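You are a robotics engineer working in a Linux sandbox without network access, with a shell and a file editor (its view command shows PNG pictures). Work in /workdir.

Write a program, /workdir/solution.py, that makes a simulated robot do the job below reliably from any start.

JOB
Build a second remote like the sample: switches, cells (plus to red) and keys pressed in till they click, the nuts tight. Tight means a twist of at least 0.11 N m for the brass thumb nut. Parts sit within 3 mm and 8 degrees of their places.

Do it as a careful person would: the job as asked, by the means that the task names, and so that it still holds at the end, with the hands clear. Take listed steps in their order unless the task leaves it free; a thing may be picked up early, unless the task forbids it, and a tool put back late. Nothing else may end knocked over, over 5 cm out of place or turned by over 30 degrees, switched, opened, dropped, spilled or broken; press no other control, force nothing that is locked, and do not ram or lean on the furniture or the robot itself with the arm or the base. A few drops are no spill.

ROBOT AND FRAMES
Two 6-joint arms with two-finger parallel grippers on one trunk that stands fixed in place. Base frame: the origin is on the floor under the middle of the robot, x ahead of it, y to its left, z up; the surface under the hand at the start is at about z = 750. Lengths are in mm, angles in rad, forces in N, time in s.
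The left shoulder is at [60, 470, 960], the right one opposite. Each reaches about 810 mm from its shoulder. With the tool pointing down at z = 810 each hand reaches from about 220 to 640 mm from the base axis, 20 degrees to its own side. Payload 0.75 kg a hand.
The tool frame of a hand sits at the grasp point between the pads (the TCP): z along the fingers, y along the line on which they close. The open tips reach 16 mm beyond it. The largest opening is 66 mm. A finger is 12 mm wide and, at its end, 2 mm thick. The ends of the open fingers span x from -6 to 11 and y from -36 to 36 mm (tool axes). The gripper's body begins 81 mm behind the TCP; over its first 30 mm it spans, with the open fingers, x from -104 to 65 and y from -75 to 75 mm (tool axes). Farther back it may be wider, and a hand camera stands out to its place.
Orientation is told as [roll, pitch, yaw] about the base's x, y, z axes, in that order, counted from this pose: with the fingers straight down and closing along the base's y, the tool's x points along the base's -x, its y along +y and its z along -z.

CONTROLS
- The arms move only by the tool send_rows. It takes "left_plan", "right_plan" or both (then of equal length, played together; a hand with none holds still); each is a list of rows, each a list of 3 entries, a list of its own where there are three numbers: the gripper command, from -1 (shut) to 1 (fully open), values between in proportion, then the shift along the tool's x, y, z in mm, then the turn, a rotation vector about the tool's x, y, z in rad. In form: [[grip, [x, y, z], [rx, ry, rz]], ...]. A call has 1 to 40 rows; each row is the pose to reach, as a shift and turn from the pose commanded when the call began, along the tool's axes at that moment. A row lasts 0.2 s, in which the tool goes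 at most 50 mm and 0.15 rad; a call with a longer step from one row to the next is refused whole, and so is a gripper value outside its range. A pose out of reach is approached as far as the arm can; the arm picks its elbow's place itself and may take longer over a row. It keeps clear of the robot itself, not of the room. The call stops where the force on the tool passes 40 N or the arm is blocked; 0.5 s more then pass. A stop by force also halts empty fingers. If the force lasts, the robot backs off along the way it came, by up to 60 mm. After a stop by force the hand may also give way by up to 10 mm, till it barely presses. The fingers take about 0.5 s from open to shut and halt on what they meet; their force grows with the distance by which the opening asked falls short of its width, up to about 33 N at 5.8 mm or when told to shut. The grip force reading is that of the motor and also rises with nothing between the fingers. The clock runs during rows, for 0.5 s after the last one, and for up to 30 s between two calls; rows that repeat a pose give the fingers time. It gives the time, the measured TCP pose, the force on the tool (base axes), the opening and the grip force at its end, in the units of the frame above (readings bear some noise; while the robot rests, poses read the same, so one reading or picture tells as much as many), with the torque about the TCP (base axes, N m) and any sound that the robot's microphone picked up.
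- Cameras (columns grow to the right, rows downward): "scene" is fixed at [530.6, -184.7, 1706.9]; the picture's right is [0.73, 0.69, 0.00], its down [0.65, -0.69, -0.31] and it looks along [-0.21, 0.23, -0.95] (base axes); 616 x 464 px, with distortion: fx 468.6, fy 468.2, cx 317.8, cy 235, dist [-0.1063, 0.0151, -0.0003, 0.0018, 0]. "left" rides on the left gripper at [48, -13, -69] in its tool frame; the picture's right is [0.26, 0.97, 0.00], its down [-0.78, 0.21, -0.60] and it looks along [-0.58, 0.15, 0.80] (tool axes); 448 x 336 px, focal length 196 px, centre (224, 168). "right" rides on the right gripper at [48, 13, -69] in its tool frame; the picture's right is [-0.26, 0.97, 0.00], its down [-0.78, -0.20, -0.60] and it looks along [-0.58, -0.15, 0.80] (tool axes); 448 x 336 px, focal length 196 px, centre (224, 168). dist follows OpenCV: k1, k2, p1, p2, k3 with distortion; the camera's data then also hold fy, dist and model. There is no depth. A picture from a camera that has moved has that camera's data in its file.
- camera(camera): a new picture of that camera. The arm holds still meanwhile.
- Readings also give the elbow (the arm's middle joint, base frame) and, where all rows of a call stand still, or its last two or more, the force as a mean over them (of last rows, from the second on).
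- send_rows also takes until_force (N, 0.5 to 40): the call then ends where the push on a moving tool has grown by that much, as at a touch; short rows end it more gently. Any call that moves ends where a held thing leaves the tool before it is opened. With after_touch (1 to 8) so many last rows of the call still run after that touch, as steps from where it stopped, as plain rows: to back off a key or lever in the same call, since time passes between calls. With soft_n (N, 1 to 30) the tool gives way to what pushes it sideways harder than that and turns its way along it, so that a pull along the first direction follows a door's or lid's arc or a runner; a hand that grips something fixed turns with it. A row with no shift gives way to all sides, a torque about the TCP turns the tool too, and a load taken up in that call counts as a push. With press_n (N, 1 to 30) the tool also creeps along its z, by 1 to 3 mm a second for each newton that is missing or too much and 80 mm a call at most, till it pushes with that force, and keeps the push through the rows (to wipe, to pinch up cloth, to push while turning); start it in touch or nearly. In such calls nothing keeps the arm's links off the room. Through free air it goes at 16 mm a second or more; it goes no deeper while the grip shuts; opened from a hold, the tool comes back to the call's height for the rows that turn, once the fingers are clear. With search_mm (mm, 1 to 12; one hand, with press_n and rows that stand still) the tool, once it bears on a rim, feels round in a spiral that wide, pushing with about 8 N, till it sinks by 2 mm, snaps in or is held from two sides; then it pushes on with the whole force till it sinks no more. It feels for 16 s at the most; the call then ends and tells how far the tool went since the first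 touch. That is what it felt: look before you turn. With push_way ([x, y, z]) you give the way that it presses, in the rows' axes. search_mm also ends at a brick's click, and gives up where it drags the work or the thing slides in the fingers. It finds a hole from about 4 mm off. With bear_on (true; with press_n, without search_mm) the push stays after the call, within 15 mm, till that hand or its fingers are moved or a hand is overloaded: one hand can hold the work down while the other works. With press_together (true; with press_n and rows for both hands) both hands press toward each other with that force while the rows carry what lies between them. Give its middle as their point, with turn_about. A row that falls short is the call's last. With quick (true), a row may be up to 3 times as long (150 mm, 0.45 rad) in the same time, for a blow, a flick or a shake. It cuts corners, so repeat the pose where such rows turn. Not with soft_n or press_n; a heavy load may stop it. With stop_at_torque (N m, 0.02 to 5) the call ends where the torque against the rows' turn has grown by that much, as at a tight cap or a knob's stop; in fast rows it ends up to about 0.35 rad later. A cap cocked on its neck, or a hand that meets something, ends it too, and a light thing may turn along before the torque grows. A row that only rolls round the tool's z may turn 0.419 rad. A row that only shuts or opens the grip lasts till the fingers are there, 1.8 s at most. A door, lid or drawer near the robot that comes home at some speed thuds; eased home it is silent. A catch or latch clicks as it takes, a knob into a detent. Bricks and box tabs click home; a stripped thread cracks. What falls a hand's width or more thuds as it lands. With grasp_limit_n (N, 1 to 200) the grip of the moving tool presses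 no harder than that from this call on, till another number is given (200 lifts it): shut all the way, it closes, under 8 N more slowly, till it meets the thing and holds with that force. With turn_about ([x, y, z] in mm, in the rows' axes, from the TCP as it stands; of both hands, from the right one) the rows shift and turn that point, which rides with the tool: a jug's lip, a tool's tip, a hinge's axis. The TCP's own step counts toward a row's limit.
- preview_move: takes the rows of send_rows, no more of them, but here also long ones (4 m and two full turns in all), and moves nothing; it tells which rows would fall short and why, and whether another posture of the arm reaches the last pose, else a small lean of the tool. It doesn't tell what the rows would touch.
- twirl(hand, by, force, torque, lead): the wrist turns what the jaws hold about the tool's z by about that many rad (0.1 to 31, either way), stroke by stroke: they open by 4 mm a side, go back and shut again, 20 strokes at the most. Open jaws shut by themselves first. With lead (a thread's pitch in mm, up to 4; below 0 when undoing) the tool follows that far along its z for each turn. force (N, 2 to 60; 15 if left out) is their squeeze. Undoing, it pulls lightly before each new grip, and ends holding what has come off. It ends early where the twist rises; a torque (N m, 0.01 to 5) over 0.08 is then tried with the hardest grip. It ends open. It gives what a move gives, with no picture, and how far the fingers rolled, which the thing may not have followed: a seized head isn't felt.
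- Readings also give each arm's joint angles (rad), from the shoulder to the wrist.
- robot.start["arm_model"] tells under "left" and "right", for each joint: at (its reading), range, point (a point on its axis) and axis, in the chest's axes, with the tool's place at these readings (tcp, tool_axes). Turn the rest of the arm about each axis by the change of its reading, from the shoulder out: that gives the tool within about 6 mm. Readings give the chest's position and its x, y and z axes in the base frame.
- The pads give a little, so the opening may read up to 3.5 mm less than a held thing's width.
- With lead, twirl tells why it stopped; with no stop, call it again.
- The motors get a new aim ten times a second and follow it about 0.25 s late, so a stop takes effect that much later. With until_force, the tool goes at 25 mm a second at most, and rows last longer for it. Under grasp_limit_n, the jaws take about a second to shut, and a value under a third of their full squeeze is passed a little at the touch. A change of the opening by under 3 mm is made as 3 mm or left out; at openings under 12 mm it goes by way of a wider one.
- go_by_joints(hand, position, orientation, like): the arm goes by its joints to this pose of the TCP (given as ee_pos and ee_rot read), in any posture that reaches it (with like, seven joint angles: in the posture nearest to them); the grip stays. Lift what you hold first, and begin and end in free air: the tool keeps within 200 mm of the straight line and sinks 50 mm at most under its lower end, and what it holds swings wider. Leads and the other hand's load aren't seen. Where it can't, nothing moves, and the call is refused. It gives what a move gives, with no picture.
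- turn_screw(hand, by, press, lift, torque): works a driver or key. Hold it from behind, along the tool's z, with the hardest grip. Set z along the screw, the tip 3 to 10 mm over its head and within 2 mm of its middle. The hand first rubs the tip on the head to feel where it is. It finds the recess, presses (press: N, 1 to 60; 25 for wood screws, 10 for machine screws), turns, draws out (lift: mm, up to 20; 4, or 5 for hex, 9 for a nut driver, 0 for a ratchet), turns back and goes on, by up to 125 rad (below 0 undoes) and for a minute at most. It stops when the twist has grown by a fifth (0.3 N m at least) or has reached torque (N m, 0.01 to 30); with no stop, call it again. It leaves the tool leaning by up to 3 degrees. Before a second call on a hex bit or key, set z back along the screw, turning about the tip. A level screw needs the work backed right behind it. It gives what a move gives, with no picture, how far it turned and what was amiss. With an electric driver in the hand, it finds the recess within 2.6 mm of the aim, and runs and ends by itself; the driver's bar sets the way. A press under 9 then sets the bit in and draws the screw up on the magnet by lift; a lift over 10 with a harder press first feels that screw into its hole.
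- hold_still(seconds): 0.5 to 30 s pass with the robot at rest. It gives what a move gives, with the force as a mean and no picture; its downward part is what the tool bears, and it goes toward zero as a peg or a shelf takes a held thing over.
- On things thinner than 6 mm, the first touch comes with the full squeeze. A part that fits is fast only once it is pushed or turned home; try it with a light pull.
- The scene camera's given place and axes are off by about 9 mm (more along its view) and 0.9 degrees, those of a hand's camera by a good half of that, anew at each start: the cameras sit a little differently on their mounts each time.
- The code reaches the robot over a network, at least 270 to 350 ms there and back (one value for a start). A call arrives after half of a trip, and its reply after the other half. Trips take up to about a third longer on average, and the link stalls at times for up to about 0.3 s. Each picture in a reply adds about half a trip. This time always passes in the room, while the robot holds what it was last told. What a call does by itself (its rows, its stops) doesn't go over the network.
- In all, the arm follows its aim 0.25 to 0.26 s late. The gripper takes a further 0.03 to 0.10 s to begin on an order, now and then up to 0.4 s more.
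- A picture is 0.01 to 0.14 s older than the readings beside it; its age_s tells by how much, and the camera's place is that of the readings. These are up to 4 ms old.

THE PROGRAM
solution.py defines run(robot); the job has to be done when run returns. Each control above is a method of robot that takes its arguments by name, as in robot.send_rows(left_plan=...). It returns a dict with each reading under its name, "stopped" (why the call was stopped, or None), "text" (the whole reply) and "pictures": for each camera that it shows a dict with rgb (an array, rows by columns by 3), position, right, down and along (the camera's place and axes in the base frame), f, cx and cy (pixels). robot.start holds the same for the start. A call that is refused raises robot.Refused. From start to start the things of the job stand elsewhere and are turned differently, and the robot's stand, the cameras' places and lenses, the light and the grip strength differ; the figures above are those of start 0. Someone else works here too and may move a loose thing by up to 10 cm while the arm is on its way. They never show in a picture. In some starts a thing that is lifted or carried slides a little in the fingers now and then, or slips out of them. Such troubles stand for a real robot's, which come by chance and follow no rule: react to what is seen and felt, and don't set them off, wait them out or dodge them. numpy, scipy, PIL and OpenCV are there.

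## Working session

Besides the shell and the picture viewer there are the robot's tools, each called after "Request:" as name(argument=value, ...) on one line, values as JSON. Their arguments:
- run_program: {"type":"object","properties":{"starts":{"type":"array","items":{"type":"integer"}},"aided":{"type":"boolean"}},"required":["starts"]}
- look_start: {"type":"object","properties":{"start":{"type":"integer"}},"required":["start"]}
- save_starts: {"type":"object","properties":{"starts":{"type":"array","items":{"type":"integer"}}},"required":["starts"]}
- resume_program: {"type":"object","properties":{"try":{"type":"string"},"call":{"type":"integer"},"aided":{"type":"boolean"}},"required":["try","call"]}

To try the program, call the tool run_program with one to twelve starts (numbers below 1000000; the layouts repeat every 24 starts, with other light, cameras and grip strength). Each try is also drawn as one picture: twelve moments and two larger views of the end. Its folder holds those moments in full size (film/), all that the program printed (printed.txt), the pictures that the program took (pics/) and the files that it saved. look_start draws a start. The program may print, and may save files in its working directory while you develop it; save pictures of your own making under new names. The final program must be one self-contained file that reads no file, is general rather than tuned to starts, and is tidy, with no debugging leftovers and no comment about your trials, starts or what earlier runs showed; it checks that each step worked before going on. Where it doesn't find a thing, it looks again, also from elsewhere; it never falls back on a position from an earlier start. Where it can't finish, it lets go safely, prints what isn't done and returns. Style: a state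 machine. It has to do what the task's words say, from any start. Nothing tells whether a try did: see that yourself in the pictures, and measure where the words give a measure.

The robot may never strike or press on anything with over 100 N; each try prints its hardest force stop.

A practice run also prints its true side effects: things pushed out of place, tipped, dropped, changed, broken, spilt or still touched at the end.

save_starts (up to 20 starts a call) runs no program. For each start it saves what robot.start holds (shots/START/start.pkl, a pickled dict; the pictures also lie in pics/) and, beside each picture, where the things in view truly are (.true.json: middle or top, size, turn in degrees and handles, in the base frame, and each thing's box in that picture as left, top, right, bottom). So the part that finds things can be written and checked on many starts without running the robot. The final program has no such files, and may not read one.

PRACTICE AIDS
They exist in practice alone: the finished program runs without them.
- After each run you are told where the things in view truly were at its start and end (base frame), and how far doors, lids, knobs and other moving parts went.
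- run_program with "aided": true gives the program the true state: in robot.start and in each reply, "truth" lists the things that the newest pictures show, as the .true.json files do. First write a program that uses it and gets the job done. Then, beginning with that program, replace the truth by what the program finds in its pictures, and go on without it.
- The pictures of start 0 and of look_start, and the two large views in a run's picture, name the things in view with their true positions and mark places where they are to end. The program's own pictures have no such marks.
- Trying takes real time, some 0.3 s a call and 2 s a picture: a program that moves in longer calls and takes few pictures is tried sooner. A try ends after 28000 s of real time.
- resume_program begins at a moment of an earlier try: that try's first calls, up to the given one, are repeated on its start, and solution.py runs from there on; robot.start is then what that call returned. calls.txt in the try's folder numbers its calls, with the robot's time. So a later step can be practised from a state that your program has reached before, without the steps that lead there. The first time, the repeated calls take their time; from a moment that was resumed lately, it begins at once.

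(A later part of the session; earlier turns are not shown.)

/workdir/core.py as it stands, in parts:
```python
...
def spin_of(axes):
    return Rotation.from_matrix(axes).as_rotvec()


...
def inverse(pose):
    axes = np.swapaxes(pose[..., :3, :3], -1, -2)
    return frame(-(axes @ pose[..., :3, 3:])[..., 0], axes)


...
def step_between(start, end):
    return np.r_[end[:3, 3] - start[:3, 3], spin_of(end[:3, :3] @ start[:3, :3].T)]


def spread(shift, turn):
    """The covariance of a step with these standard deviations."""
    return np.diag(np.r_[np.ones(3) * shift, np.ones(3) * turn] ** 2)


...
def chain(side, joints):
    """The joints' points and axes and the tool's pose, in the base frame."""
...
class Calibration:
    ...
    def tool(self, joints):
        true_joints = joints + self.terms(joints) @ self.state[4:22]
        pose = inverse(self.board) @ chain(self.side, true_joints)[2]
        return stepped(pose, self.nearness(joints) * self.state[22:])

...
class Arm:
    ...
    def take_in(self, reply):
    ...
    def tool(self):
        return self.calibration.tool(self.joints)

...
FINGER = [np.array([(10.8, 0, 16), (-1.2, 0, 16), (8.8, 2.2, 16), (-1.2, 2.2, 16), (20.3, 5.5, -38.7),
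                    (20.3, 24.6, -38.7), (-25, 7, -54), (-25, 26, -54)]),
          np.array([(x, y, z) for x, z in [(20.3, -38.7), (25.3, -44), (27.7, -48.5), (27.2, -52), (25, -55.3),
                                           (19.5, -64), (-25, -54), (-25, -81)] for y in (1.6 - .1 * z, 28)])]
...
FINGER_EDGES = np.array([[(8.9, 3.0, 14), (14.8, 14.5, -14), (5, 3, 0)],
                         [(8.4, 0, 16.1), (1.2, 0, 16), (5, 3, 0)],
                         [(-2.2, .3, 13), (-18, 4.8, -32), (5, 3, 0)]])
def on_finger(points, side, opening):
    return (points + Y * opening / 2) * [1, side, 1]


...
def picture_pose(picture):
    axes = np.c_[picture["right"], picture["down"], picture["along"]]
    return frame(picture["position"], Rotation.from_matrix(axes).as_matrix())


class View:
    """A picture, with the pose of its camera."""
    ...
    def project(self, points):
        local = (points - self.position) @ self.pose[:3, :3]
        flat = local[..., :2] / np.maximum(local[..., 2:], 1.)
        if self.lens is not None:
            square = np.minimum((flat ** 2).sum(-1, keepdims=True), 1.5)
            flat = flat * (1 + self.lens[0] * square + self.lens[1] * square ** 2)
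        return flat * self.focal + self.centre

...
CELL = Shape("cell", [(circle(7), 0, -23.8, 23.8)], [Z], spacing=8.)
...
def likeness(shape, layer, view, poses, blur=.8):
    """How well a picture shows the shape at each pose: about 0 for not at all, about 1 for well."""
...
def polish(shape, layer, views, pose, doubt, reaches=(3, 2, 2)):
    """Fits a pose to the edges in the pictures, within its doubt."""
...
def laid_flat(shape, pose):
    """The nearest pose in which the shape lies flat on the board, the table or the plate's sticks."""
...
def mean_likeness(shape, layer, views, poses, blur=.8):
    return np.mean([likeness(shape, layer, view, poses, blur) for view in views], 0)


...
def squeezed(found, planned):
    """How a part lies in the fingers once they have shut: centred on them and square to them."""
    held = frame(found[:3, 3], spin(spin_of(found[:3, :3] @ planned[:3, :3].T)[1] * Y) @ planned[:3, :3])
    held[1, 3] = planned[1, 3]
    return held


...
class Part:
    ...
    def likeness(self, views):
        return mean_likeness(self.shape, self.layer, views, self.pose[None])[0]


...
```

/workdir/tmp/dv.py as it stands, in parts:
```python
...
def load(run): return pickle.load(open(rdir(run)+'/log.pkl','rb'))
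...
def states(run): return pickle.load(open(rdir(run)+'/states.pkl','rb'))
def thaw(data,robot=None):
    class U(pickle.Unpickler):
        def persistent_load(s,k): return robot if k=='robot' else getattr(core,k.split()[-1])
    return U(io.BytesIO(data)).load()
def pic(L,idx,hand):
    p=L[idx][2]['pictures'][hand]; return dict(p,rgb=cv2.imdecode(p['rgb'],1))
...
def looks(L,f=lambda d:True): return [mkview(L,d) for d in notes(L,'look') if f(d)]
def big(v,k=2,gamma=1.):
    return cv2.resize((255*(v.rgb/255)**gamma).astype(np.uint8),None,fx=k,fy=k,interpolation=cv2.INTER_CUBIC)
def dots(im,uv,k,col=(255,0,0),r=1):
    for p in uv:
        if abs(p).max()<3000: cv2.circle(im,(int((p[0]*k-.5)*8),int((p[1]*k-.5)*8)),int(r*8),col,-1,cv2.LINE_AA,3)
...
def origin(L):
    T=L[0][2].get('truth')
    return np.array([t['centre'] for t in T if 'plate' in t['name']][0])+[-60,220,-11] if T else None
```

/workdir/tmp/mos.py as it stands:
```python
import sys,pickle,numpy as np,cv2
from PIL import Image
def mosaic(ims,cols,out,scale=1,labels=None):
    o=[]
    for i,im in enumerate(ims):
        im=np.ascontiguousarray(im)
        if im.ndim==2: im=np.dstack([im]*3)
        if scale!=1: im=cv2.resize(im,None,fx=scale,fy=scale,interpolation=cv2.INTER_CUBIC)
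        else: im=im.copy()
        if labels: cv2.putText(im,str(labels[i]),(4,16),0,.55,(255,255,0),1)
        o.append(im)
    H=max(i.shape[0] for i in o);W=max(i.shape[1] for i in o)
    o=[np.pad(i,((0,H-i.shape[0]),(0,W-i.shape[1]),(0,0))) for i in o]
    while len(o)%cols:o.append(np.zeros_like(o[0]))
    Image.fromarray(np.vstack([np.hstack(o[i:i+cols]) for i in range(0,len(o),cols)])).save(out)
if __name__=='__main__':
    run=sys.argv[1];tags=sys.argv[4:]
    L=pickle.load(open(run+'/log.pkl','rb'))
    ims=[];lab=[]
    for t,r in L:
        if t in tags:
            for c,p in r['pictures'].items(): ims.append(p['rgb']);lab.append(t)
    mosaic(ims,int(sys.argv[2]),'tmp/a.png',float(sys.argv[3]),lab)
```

```bash
cd /workdir; cat > tmp/h11.py <<'EOF'
from dv import *
D=[]
for run in sorted(glob.glob('runs/021*')):
    run=run[5:];L=load(run);S=states(run)
    for i,(n,st,data) in enumerate(S[:-1]):
        if st=='take' and S[i+1][1] in('bring','put_down'):
            j=thaw(data);k=thaw(S[i+1][2])
            if j.part.shape is not CELL or k.origin[2,3]>9: continue
            n0=S[i-1][0];V=looks(L,lambda d:n0<d['n']<=S[i+1][0])
            v=looks(L,lambda d:S[i+1][0]<d['n']<=S[i+1][0]+3)[0]
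            D.append((V,k.origin,v,inverse(k.origin@inverse(k.held))))
for V,P,v,it in D:
    for w in V+[v]:
        r,g,b=np.moveaxis(w.rgb/w.white,-1,0)
        w.layers['o1']=2*(r-b)/(r+b+.12);w.layers['o2']=np.clip(3*(r-b)/(r+b+.1),0,1);w.layers['o3']=np.clip(3*(r-b)/(r+b+.1),.4,1.2);w.layers['o4']=np.clip(4*(r-g)/(r+g+.1),0,1)
for lay in('yellow','o1','o2','o3','o4'):
  for core_ in(0,):
    C=CELL;o=[]
    for V,P,v,it in D:
        P=laid_flat(CELL,P)
        Q=polish(C,lay,V[:-1],P,spread([2,2,.1],[.01,.01,.05]),(6,4,3,2,2));T=polish(C,lay,V[-1:],P,spread([2,2,.1],[.01,.01,.05]),(6,4,3,2,2));tb=np.kron(np.eye(2),v.tool[:3,:3])
        held=squeezed(it@T,it@P)
        H=inverse(v.tool)@polish(C,lay,[v],v.tool@held,tb@spread([2,.3,.5],[.01,.02,.02])@tb.T,(6,4,3,2))
        o.append([(inverse(Q)@T)[0,3],mean_likeness(C,lay,V,Q[None])[0],step_between(held,H)[0],likeness(C,lay,v,(v.tool@H)[None])[0],Q[1,3] if Q[1,3]<-350 else np.nan])
    o=np.array(o);print(lay,np.nanmean(o,0).round(3),np.nanstd(o,0).round(2));print(o[:,0].round(1));print(o[:,2].round(1))
EOF
python3 tmp/h11.py
```

```text
yellow [   0.15    0.99   -0.45    0.6  -364.18] [0.48 0.08 1.17 0.14 0.17]
[-0.6  0.7  0.3  0.4  0.4  0.1 -0.1  0.6  0.1  0.6  0.1  0.6 -0.1 -0.2  0.3 -0.   0.3 -0.9  1.2 -0.   1.  -0.6  0.9  0.3  0.1 -0.7 -0.2  0.   0.3 -0.2 -0.1]
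[ 1.4 -0.5  0.7  1.7 -0.3 -0.9 -0.   0.1 -2.3 -1.8 -1.1 -0.7 -0.1 -0.9  0.6 -1.7 -0.7 -0.3 -0.3 -1.8 -0.  -2.1 -0.2 -1.2 -1.  -2.1 -2.4  0.8  1.2  2.2 -0.2]
o1 [   0.1     0.93   -0.37    0.58 -364.23] [0.46 0.07 1.12 0.14 0.11]
[-0.8  0.6  0.3  0.4  0.4  0.1 -0.1  0.6  0.   0.6  0.1  0.6 -0.1 -0.2  0.4 -0.2  0.3 -0.9 -0.3 -0.1  0.9 -0.2  0.7  1.1 -0.1 -0.7 -0.1  0.   0.3 -0.2 -0.1]
[ 1.3 -0.3  0.8  1.7 -0.3 -0.8  0.   0.2 -2.3 -0.7 -1.1 -0.6 -0.1 -0.9  0.6 -1.6 -0.7  0.  -0.3 -1.8 -0.2 -2.  -0.3 -0.6 -0.9 -2.1 -2.4  0.9  1.1  2.2 -0.2]
o2 [  -0.13    0.97   -0.51    0.65 -364.18] [0.37 0.08 1.41 0.09 0.1 ]
[-0.2  0.1 -0.4  0.  -0.3  0.1 -0.3 -0.8  0.1 -0.3  0.2  0.4  0.1 -0.4  0.6 -0.3  0.6 -0.4 -0.3 -0.3 -0.1 -0.3  0.1 -0.1 -0.2 -1.  -0.1 -0.3 -0.2 -0.7  0.6]
[ 0.8  2.3  1.4  2.1 -1.7 -0.7 -0.5 -1.2 -1.9 -1.2 -1.  -1.1 -2.1 -0.9  0.7 -1.6 -0.5 -1.9 -0.5 -1.6 -1.2 -1.9 -1.4 -2.  -0.6 -1.7 -2.1  1.4  1.6  2.1  1.2]
o3 [  -0.08    0.85   -0.28    0.53 -364.16] [0.68 0.09 1.03 0.14 0.4 ]
[ 0.4  0.5 -1.2  0.3 -0.9  0.3 -0.2  0.4 -0.2 -1.   0.2 -0.   0.6 -0.5 -0.  -0.5  0.5 -1.  -0.5 -0.5  0.5 -0.5  0.4  0.7 -0.4 -0.6 -0.8 -0.6 -0.2 -0.1  2.2]
[ 0.9  0.5  1.3  1.6 -0.4 -0.8  0.4 -0.2 -2.  -0.5 -1.  -1.  -0.3 -1.1  0.4 -1.7 -0.3 -0.3 -0.5 -1.6 -0.6 -1.7 -0.8 -1.  -0.6 -1.8 -0.1  0.3  1.4  2.2  0.3]
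o4 [  -0.04    0.97   -0.49    0.61 -364.19] [0.51 0.07 1.27 0.14 0.12]
[-0.1  0.2 -0.3  0.2 -0.1  0.1 -0.1 -1.   0.2 -0.2  0.2  0.7 -0.1 -0.4  0.5 -0.4  0.6 -0.5  1.6 -0.4 -0.  -0.3 -0.3  0.3 -0.3 -1.   0.1 -0.3 -0.1 -0.6  0.6]
[ 0.8  0.8  1.4  1.7 -0.2 -0.8 -0.5 -1.  -2.2 -1.2 -1.1 -1.3 -0.3 -0.8  0.6 -1.8 -0.5 -0.1 -0.1 -1.6 -1.3 -2.1 -1.7 -2.3 -0.6 -2.1 -2.2  1.4  1.5  2.1  0.1]
```

```bash
cd /workdir; cat > tmp/h12.py <<'EOF'
from dv import *
ims=[];lab=[]
for run,ns in(('021_start0',(131,140)),('021_start5',(196,206)),('021_start8',(165,175))):
    L=load(run)
    for v in looks(L,lambda d:d['n'] in ns):
        k=2.2;im=big(v,k,.45);w=View(pic(L,v.d['idx'],v.d['hand']),v.d['mount'])
        for side in(-1,1):
            for a,b,c in on_finger(FINGER_EDGES,side,v.d['opening']): dots(im,w.project(np.linspace(a,b,8)),k,(255,0,0),1.2)
            dots(im,w.project(on_finger(FINGER[1],side,v.d['opening'])),k,(0,255,0),1.5)
        ims.append(im[100:]);lab.append(f"{run} {v.d['n']} {v.d['opening']}")
mosaic(ims,2,'tmp/a.png',labels=lab)
EOF
python3 tmp/h12.py
```

```text
(no output)
```

View /workdir/tmp/a.png

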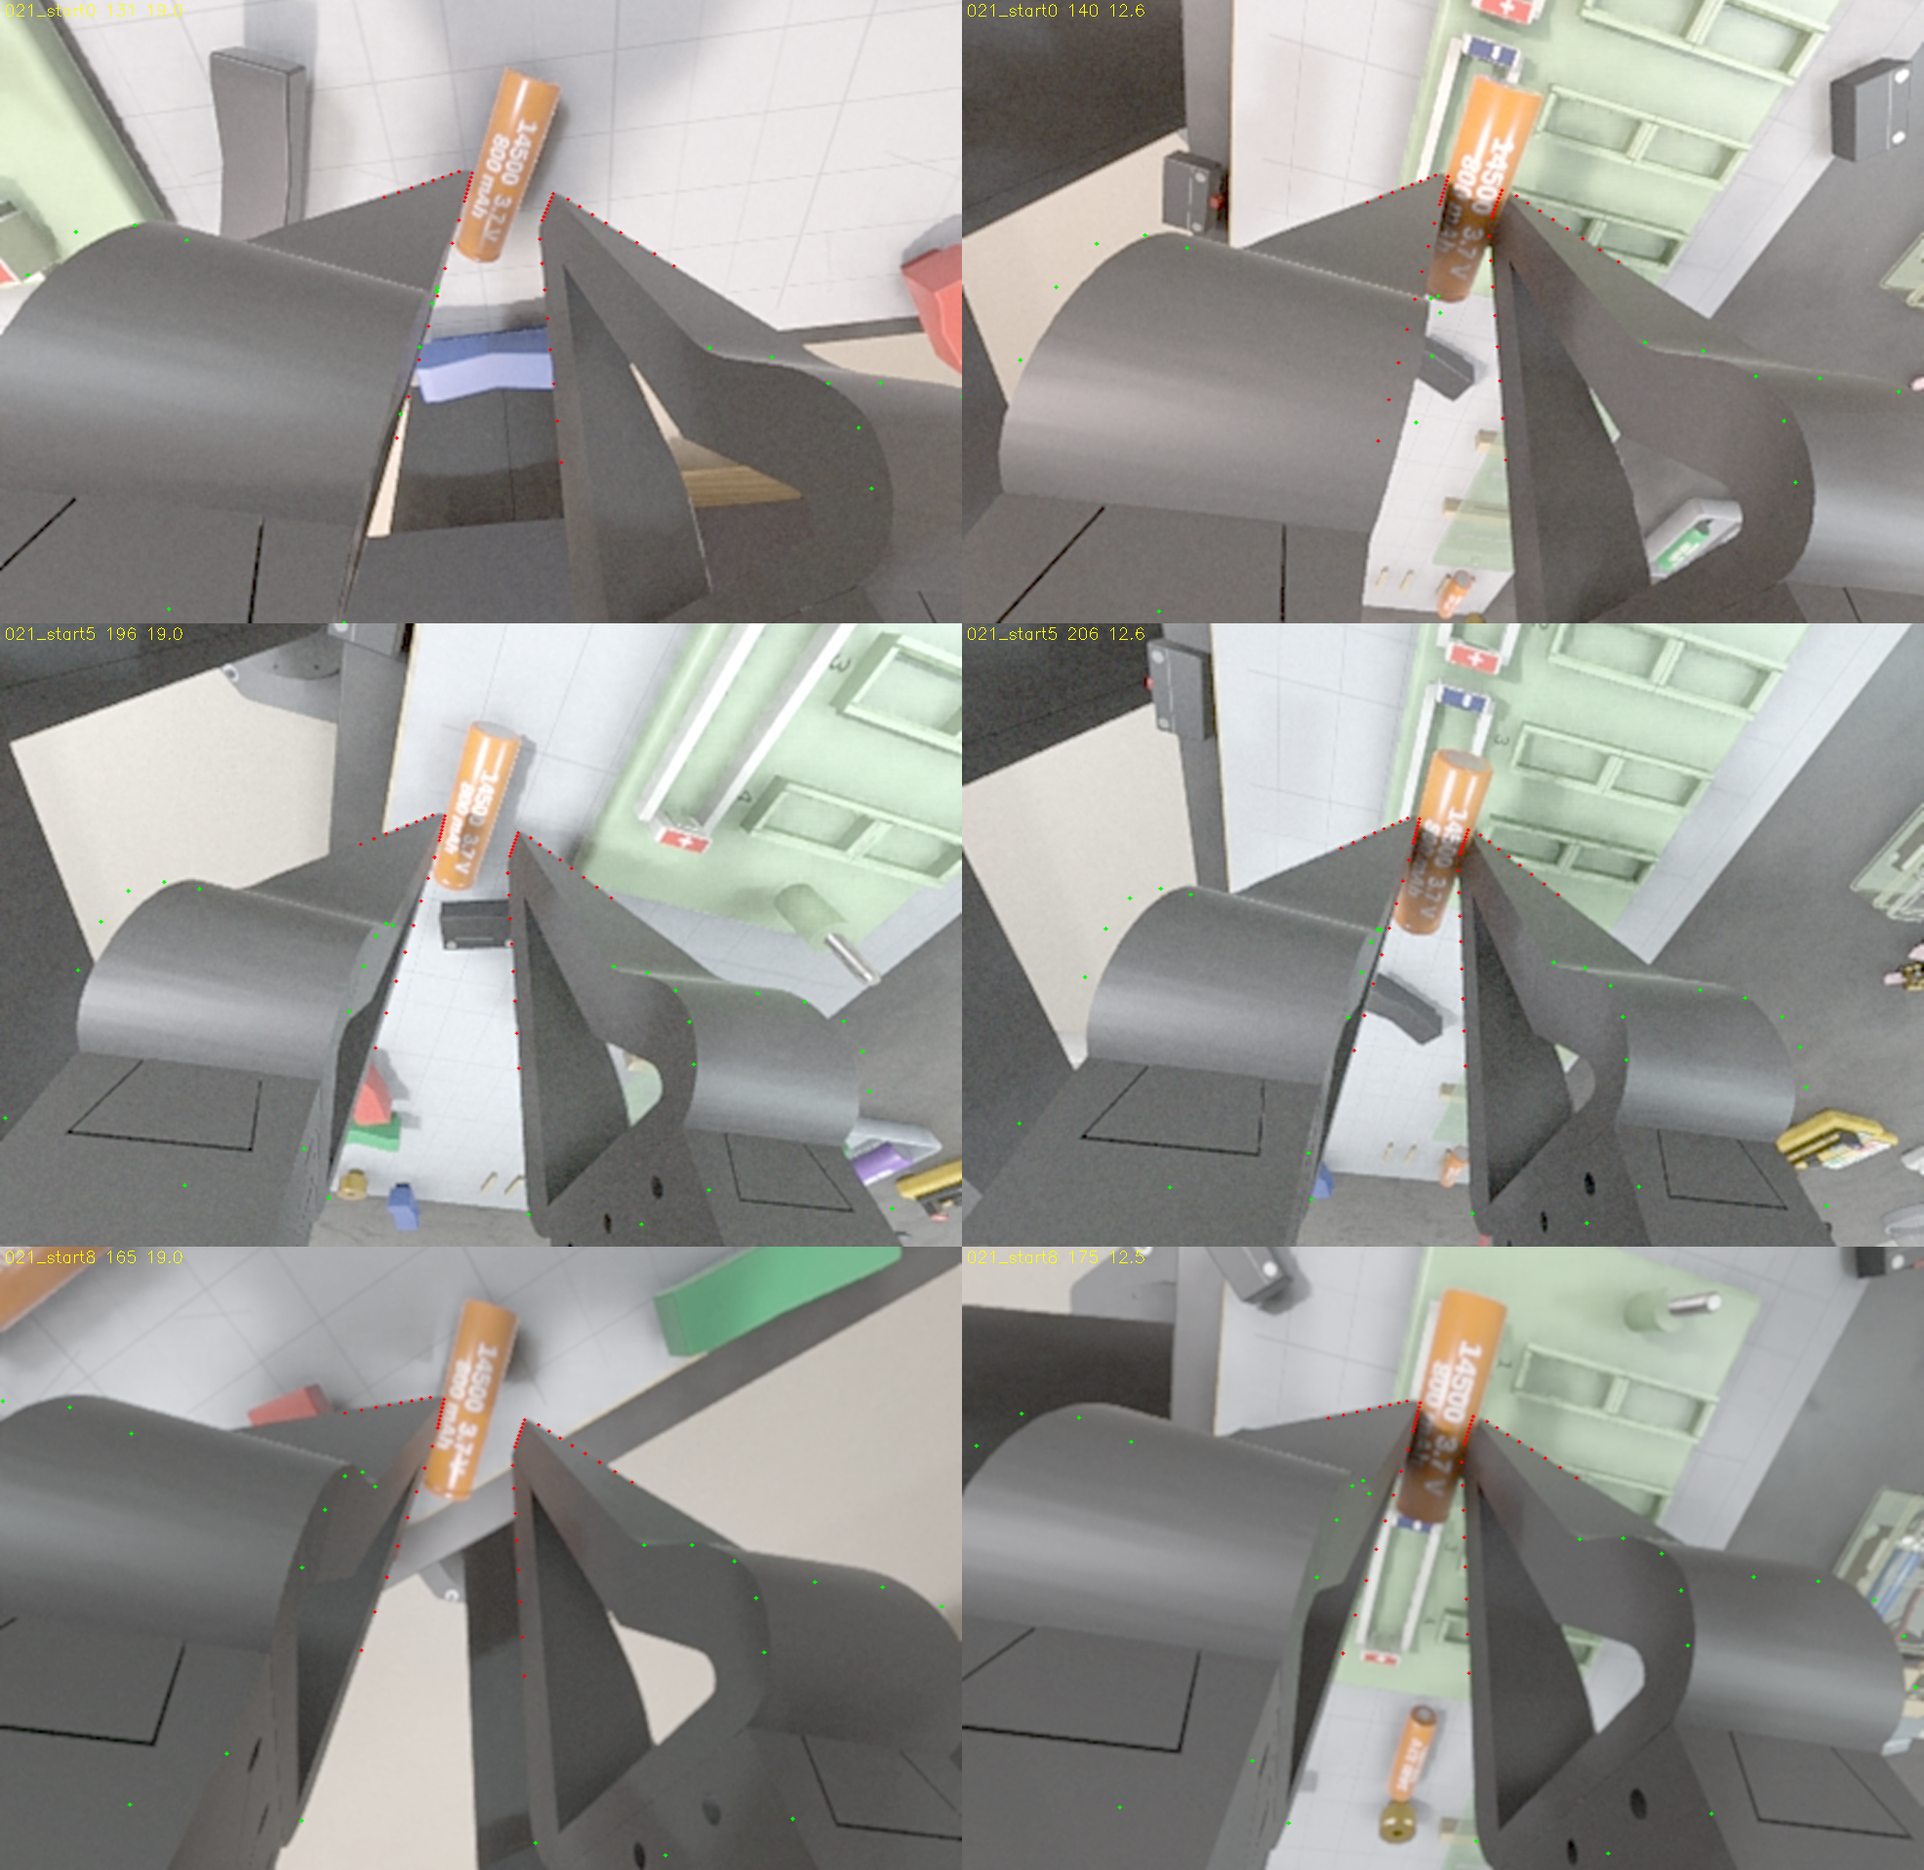

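```bash
cd /workdir; cat > tmp/h13.py <<'EOF'
from dv import *
for run in sorted(glob.glob('runs/021*')):
    run=run[5:];L=load(run);S=states(run);j=thaw(S[3][2]);calls=[e for e in L[1:] if e[0]!='note']
    for h in j.hands:
        o=[]
        for a,b in zip(calls,calls[1:]):
            if a[0]=='send_rows' and b[0]=='camera' and h.name in b[2]['pictures']:
                h.take_in(a[2]);T=chain(h.side,h.joints)[2];C=picture_pose(b[2]['pictures'][h.name])@inverse(h.read_mount)
                D=inverse(T)@C;o.append(np.r_[D[:3,3],1000*spin_of(D[:3,:3])])
        print(run,h.name,np.mean(o,0),np.std(o,0))
EOF
python3 tmp/h13.py
```

```text
021_start0 left [-0.76 -0.34  0.22 -1.1   1.4   0.12] [0.8  0.91 0.41 1.11 0.95 0.86]
021_start0 right [ 0.11 -0.88  0.25 -0.45  0.76  0.49] [0.64 0.81 0.4  0.78 0.72 0.54]
021_start10 left [ 1.17 -1.01 -0.17 -1.28 -0.24 -0.75] [0.99 0.86 0.42 1.19 1.21 1.39]
021_start10 right [ 1.02 -0.02  0.11 -0.42  1.54  0.21] [0.77 0.99 0.43 1.12 1.2  1.09]
021_start13 left [ 1.35 -1.93  0.27  0.59 -0.38 -0.27] [1.24 1.16 0.65 0.93 1.05 0.74]
021_start13 right [ 1.63 -0.08  0.08 -1.    0.79  0.24] [1.02 1.05 0.56 0.95 0.78 0.66]
021_start2 left [ 2.02 -0.5   0.13 -0.1   0.81  0.01] [1.04 1.21 0.56 1.36 1.59 0.86]
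021_start2 right [ 0.82  0.68  0.11 -0.11  1.35 -1.42] [0.94 0.9  0.44 1.54 1.98 0.95]
021_start5 left [ 1.76  0.08  0.04 -0.24 -1.4   0.82] [0.84 0.85 0.35 0.92 1.16 0.74]
021_start5 right [ 1.03  0.9  -0.01 -0.67  0.54 -1.4 ] [0.92 0.91 0.44 1.04 1.71 0.55]
021_start8 left [-1.46  0.26 -0.39 -2.12 -1.82  0.96] [0.81 1.04 0.44 1.5  1.58 0.9 ]
021_start8 right [-0.65 -0.93 -0.04 -3.07 -0.85 -0.32] [0.65 0.67 0.34 1.62 1.72 0.88]
```

```bash
cd /workdir; cat > tmp/h14.py <<'EOF'
from dv import *
for run in sorted(glob.glob('runs/021*'))[:4]:
    run=run[5:];L=load(run);S=states(run);j=thaw(S[3][2]);calls=[e for e in L[1:] if e[0]!='note']
    for h in j.hands:
        A=[];B=[];R=[];raw=[]
        for a,b in zip(calls,calls[1:]):
            if a[0]=='send_rows' and b[0]=='camera' and h.name in b[2]['pictures']:
                h.take_in(a[2]);T=chain(h.side,h.joints)[2];C=picture_pose(b[2]['pictures'][h.name]);D=inverse(T)@C
                A.append(np.c_[T[:3,:3],np.eye(3)]);B.append(C[:3,3]-T[:3,3]);raw.append(np.r_[D[:3,3],1000*spin_of(D[:3,:3]@h.read_mount[:3,:3].T)])
        x=np.linalg.lstsq(np.vstack(A),np.concatenate(B),rcond=None)[0];res=(np.vstack(A)@x-np.concatenate(B)).reshape(-1,3)
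        print(run,h.name,x,res.std(0),h.read_mount[:3,3])
    if run.endswith('t0'): print(np.array(raw)[:12]);print({k:v for k,v in b[2].items() if k!='pictures'});print({k:v for k,v in L[0][2]['pictures']['left'].items() if k!='rgb'})
EOF
python3 tmp/h14.py
```

```text
021_start0 left [ 47.76 -12.66 -69.28  -1.32  -0.01   0.74] [0.17 0.19 0.25] [ 49.13 -12.53 -70.  ]
021_start0 right [ 47.74  12.64 -69.35  -0.13   1.03   0.41] [0.16 0.16 0.22] [ 47.73  13.67 -69.9 ]
[[ 48.14  13.79 -69.77  -0.31   0.39   1.34]
 [ 47.91  13.6  -69.89  -0.96   0.24   0.73]
 [ 47.75  13.73 -69.67  -0.98  -0.13   0.6 ]
 [ 47.44  13.7  -69.04  -0.79   1.14   0.45]
 [ 48.2   11.53 -69.64  -1.     1.82   0.24]
 [ 47.89  11.53 -69.96   0.74   0.99   0.  ]
 [ 47.82  11.45 -69.91  -1.61   0.08   0.58]
 [ 47.18  12.21 -70.1    0.11   0.69   1.  ]
 [ 47.72  13.84 -69.96   0.38  -0.05   0.18]
 [ 47.76  13.8  -69.78  -0.21  -0.36   1.53]
 [ 48.79  12.97 -68.99  -0.69   1.29  -0.01]
 [ 48.87  12.74 -69.05  -0.48   0.92  -0.93]]
{'stopped': None, 'text': "t: 963.2\nleft_ee_pos: [395.3, 92.9, 846.8]\nleft_ee_rot: [0.0, -0.024, -1.555]\nleft_ft_force: [0.3, -1.4, 0.5]\nleft_ft_torque: [0.08, 0.13, -0.03]\nleft_grip_width: 12.8\nleft_grasp_force: 0.1\nleft_joint angles: [0.838, 0.635, 0.0, 1.347, 0.017, 1.141, -0.726]\nleft_elbow: [210.9, 302.0, 1166.0]\nright_ee_pos: [385.4, -469.9, 1102.8]\nright_ee_rot: [0.002, 0.003, -0.002]\nright_ft_force: [0.5, -0.6, -0.4]\nright_ft_torque: [0.05, 0.0, -0.02]\nright_grip_width: 65.8\nright_grasp_force: 0.0\nright_joint angles: [0.0, -0.103, 0.0, 1.546, 0.002, 1.702, 0.0]\nright_elbow: [89.1, -470.2, 1265.1]\nleft joints allow a turn about the tool's z of: [2.269, -3.665]\nchest position: [-0.1, -0.2, 959.9]\nchest axes: [[1.0, 0.0, 0.0], [0.0, 1.0, 0.0], [0.0, 0.0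, 1.0]]", 't': 963.2, 'left_ee_pos': [395.3, 92.9, 846.8], 'left_ee_rot': [0.0, -0.024, -1.555], 'left_ft_force': [0.3, -1.4, 0.5], 'left_ft_torque': [0.08, 0.13, -0.03], 'left_grip_width': 12.8, 'left_grasp_force': 0.1, 'left_joint angles': [0.838, 0.635, 0.0, 1.347, 0.017, 1.141, -0.726], 'left_elbow': [210.9, 302.0, 1166.0], 'right_ee_pos': [385.4, -469.9, 1102.8], 'right_ee_rot': [0.002, 0.003, -0.002], 'right_ft_force': [0.5, -0.6, -0.4], 'right_ft_torque': [0.05, 0.0, -0.02], 'right_grip_width': 65.8, 'right_grasp_force': 0.0, 'right_joint angles': [0.0, -0.103, 0.0, 1.546, 0.002, 1.702, 0.0], 'right_elbow': [89.1, -470.2, 1265.1], "left joints allow a turn about the tool's z of": [2.269, -3.665], 'chest position': [-0.1, -0.2, 959.9], 'chest axes': [[1.0, 0.0, 0.0], [0.0, 1.0, 0.0], [0.0, 0.0, 1.0]]}
{'position': array([ 268.4,  145.3, 1129.6]), 'right': array([-0.26,  0.97,  0.01]), 'down': array([0.78, 0.2 , 0.59]), 'along': array([ 0.57,  0.16, -0.81]), 'f': 195.6, 'cx': 224.0, 'cy': 168.0, 'age_s': 0.022}
021_start10 left [ 47.76 -12.67 -69.29   0.7    1.41   0.89] [0.17 0.19 0.18] [ 47.19 -11.17 -70.07]
021_start10 right [ 47.81  12.63 -69.57   1.22  -0.35   0.42] [0.22 0.21 0.3 ] [ 46.83  12.21 -69.97]
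021_start13 left [ 47.76 -12.66 -69.35   0.25   1.9    1.01] [0.18 0.18 0.23] [ 47.25 -10.45 -70.42]
021_start13 right [ 47.79  12.71 -69.26   1.48  -0.02   0.74] [0.21 0.15 0.14] [ 46.49  12.76 -69.93]
021_start2 left [ 47.8  -12.64 -69.37   1.35   0.85   0.8 ] [0.17 0.17 0.18] [ 46.17 -11.75 -70.22]
021_start2 right [ 47.79  12.68 -69.31   0.85  -0.96   0.54] [0.18 0.17 0.19] [ 47.15  11.9  -69.92]
```

```bash
cd /workdir && wc -l src/*.py && ls exp tmp runs | head -150
```

```text
    92 src/10_base.py
   244 src/20_arm.py
   199 src/30_view.py
   202 src/40_board.py
   273 src/50_parts.py
   224 src/60_hand.py
   152 src/70_plan.py
   220 src/75_bench.py
   519 src/80_job.py
     4 src/90_run.py
  2129 total
exp:
cfg.py
drive.py
e1.py
e2.py
e3.py
e3m.py
e4.py
e5m.py
e6m.py
e7m.py
spy.py

runs:
002_start1
004_start8
005_start32
005_start8
006_start24
006_start25
006_start26
006_start27
006_start28
006_start30
006_start37
006_start38
007_start24
007_start27
007_start44
008_start24
009_start24
010_start24
011_start24
012_start24
013_start24
014_start24
015_start48
015_start49
015_start51
015_start68
016_start24
016_start27
016_start48
016_start49
016_start51
016_start68
017_start68
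018_start68
019_start68
020_start68
021_start0
021_start10
021_start13
021_start2
021_start5
021_start8

tmp:
a.png
b.png
body.pkl
c1.png
c1.py
c2.png
c2.py
c3.png
c3.py
cam.py
case1.py
case2.py
case3.py
cl.py
d1.py
d2.py
dev.py
dv.py
e.py
ed.py
fing.pkl
fing.py
fing2.pkl
fing2.py
fing3.py
fit0.py
fit1.py
fit2.py
fit3.py
fit4.py
fit5.py
fit6.py
fit7.py
fr.pkl
fr2.py
geo.py
h1.py
h10.py
h11.py
h12.py
h13.py
h14.py
h2.py
h3.py
h4.py
h5.py
h6.py
h7.py
h8.py
h9.py
ins.py
k0.py
k1.py
k2.py
k3.py
mos.py
n1.py
n2.py
n3.py
o1.py
o2.py
o3.py
o4.py
off.npy
p1.py
p2.py
p3.py
parts_007_start24.pkl
parts_007_start27.pkl
plot.py
poses.pkl
poses2.pkl
sh.py
src_1330
st.py
sw1.py
t1.py
t10.py
t11.py
t12.py
t13.py
t14.py
t15.py
t2.py
t3.py
t4.py
t5.py
t6.py
t7.py
t8.py
t9.py
v0.py
```

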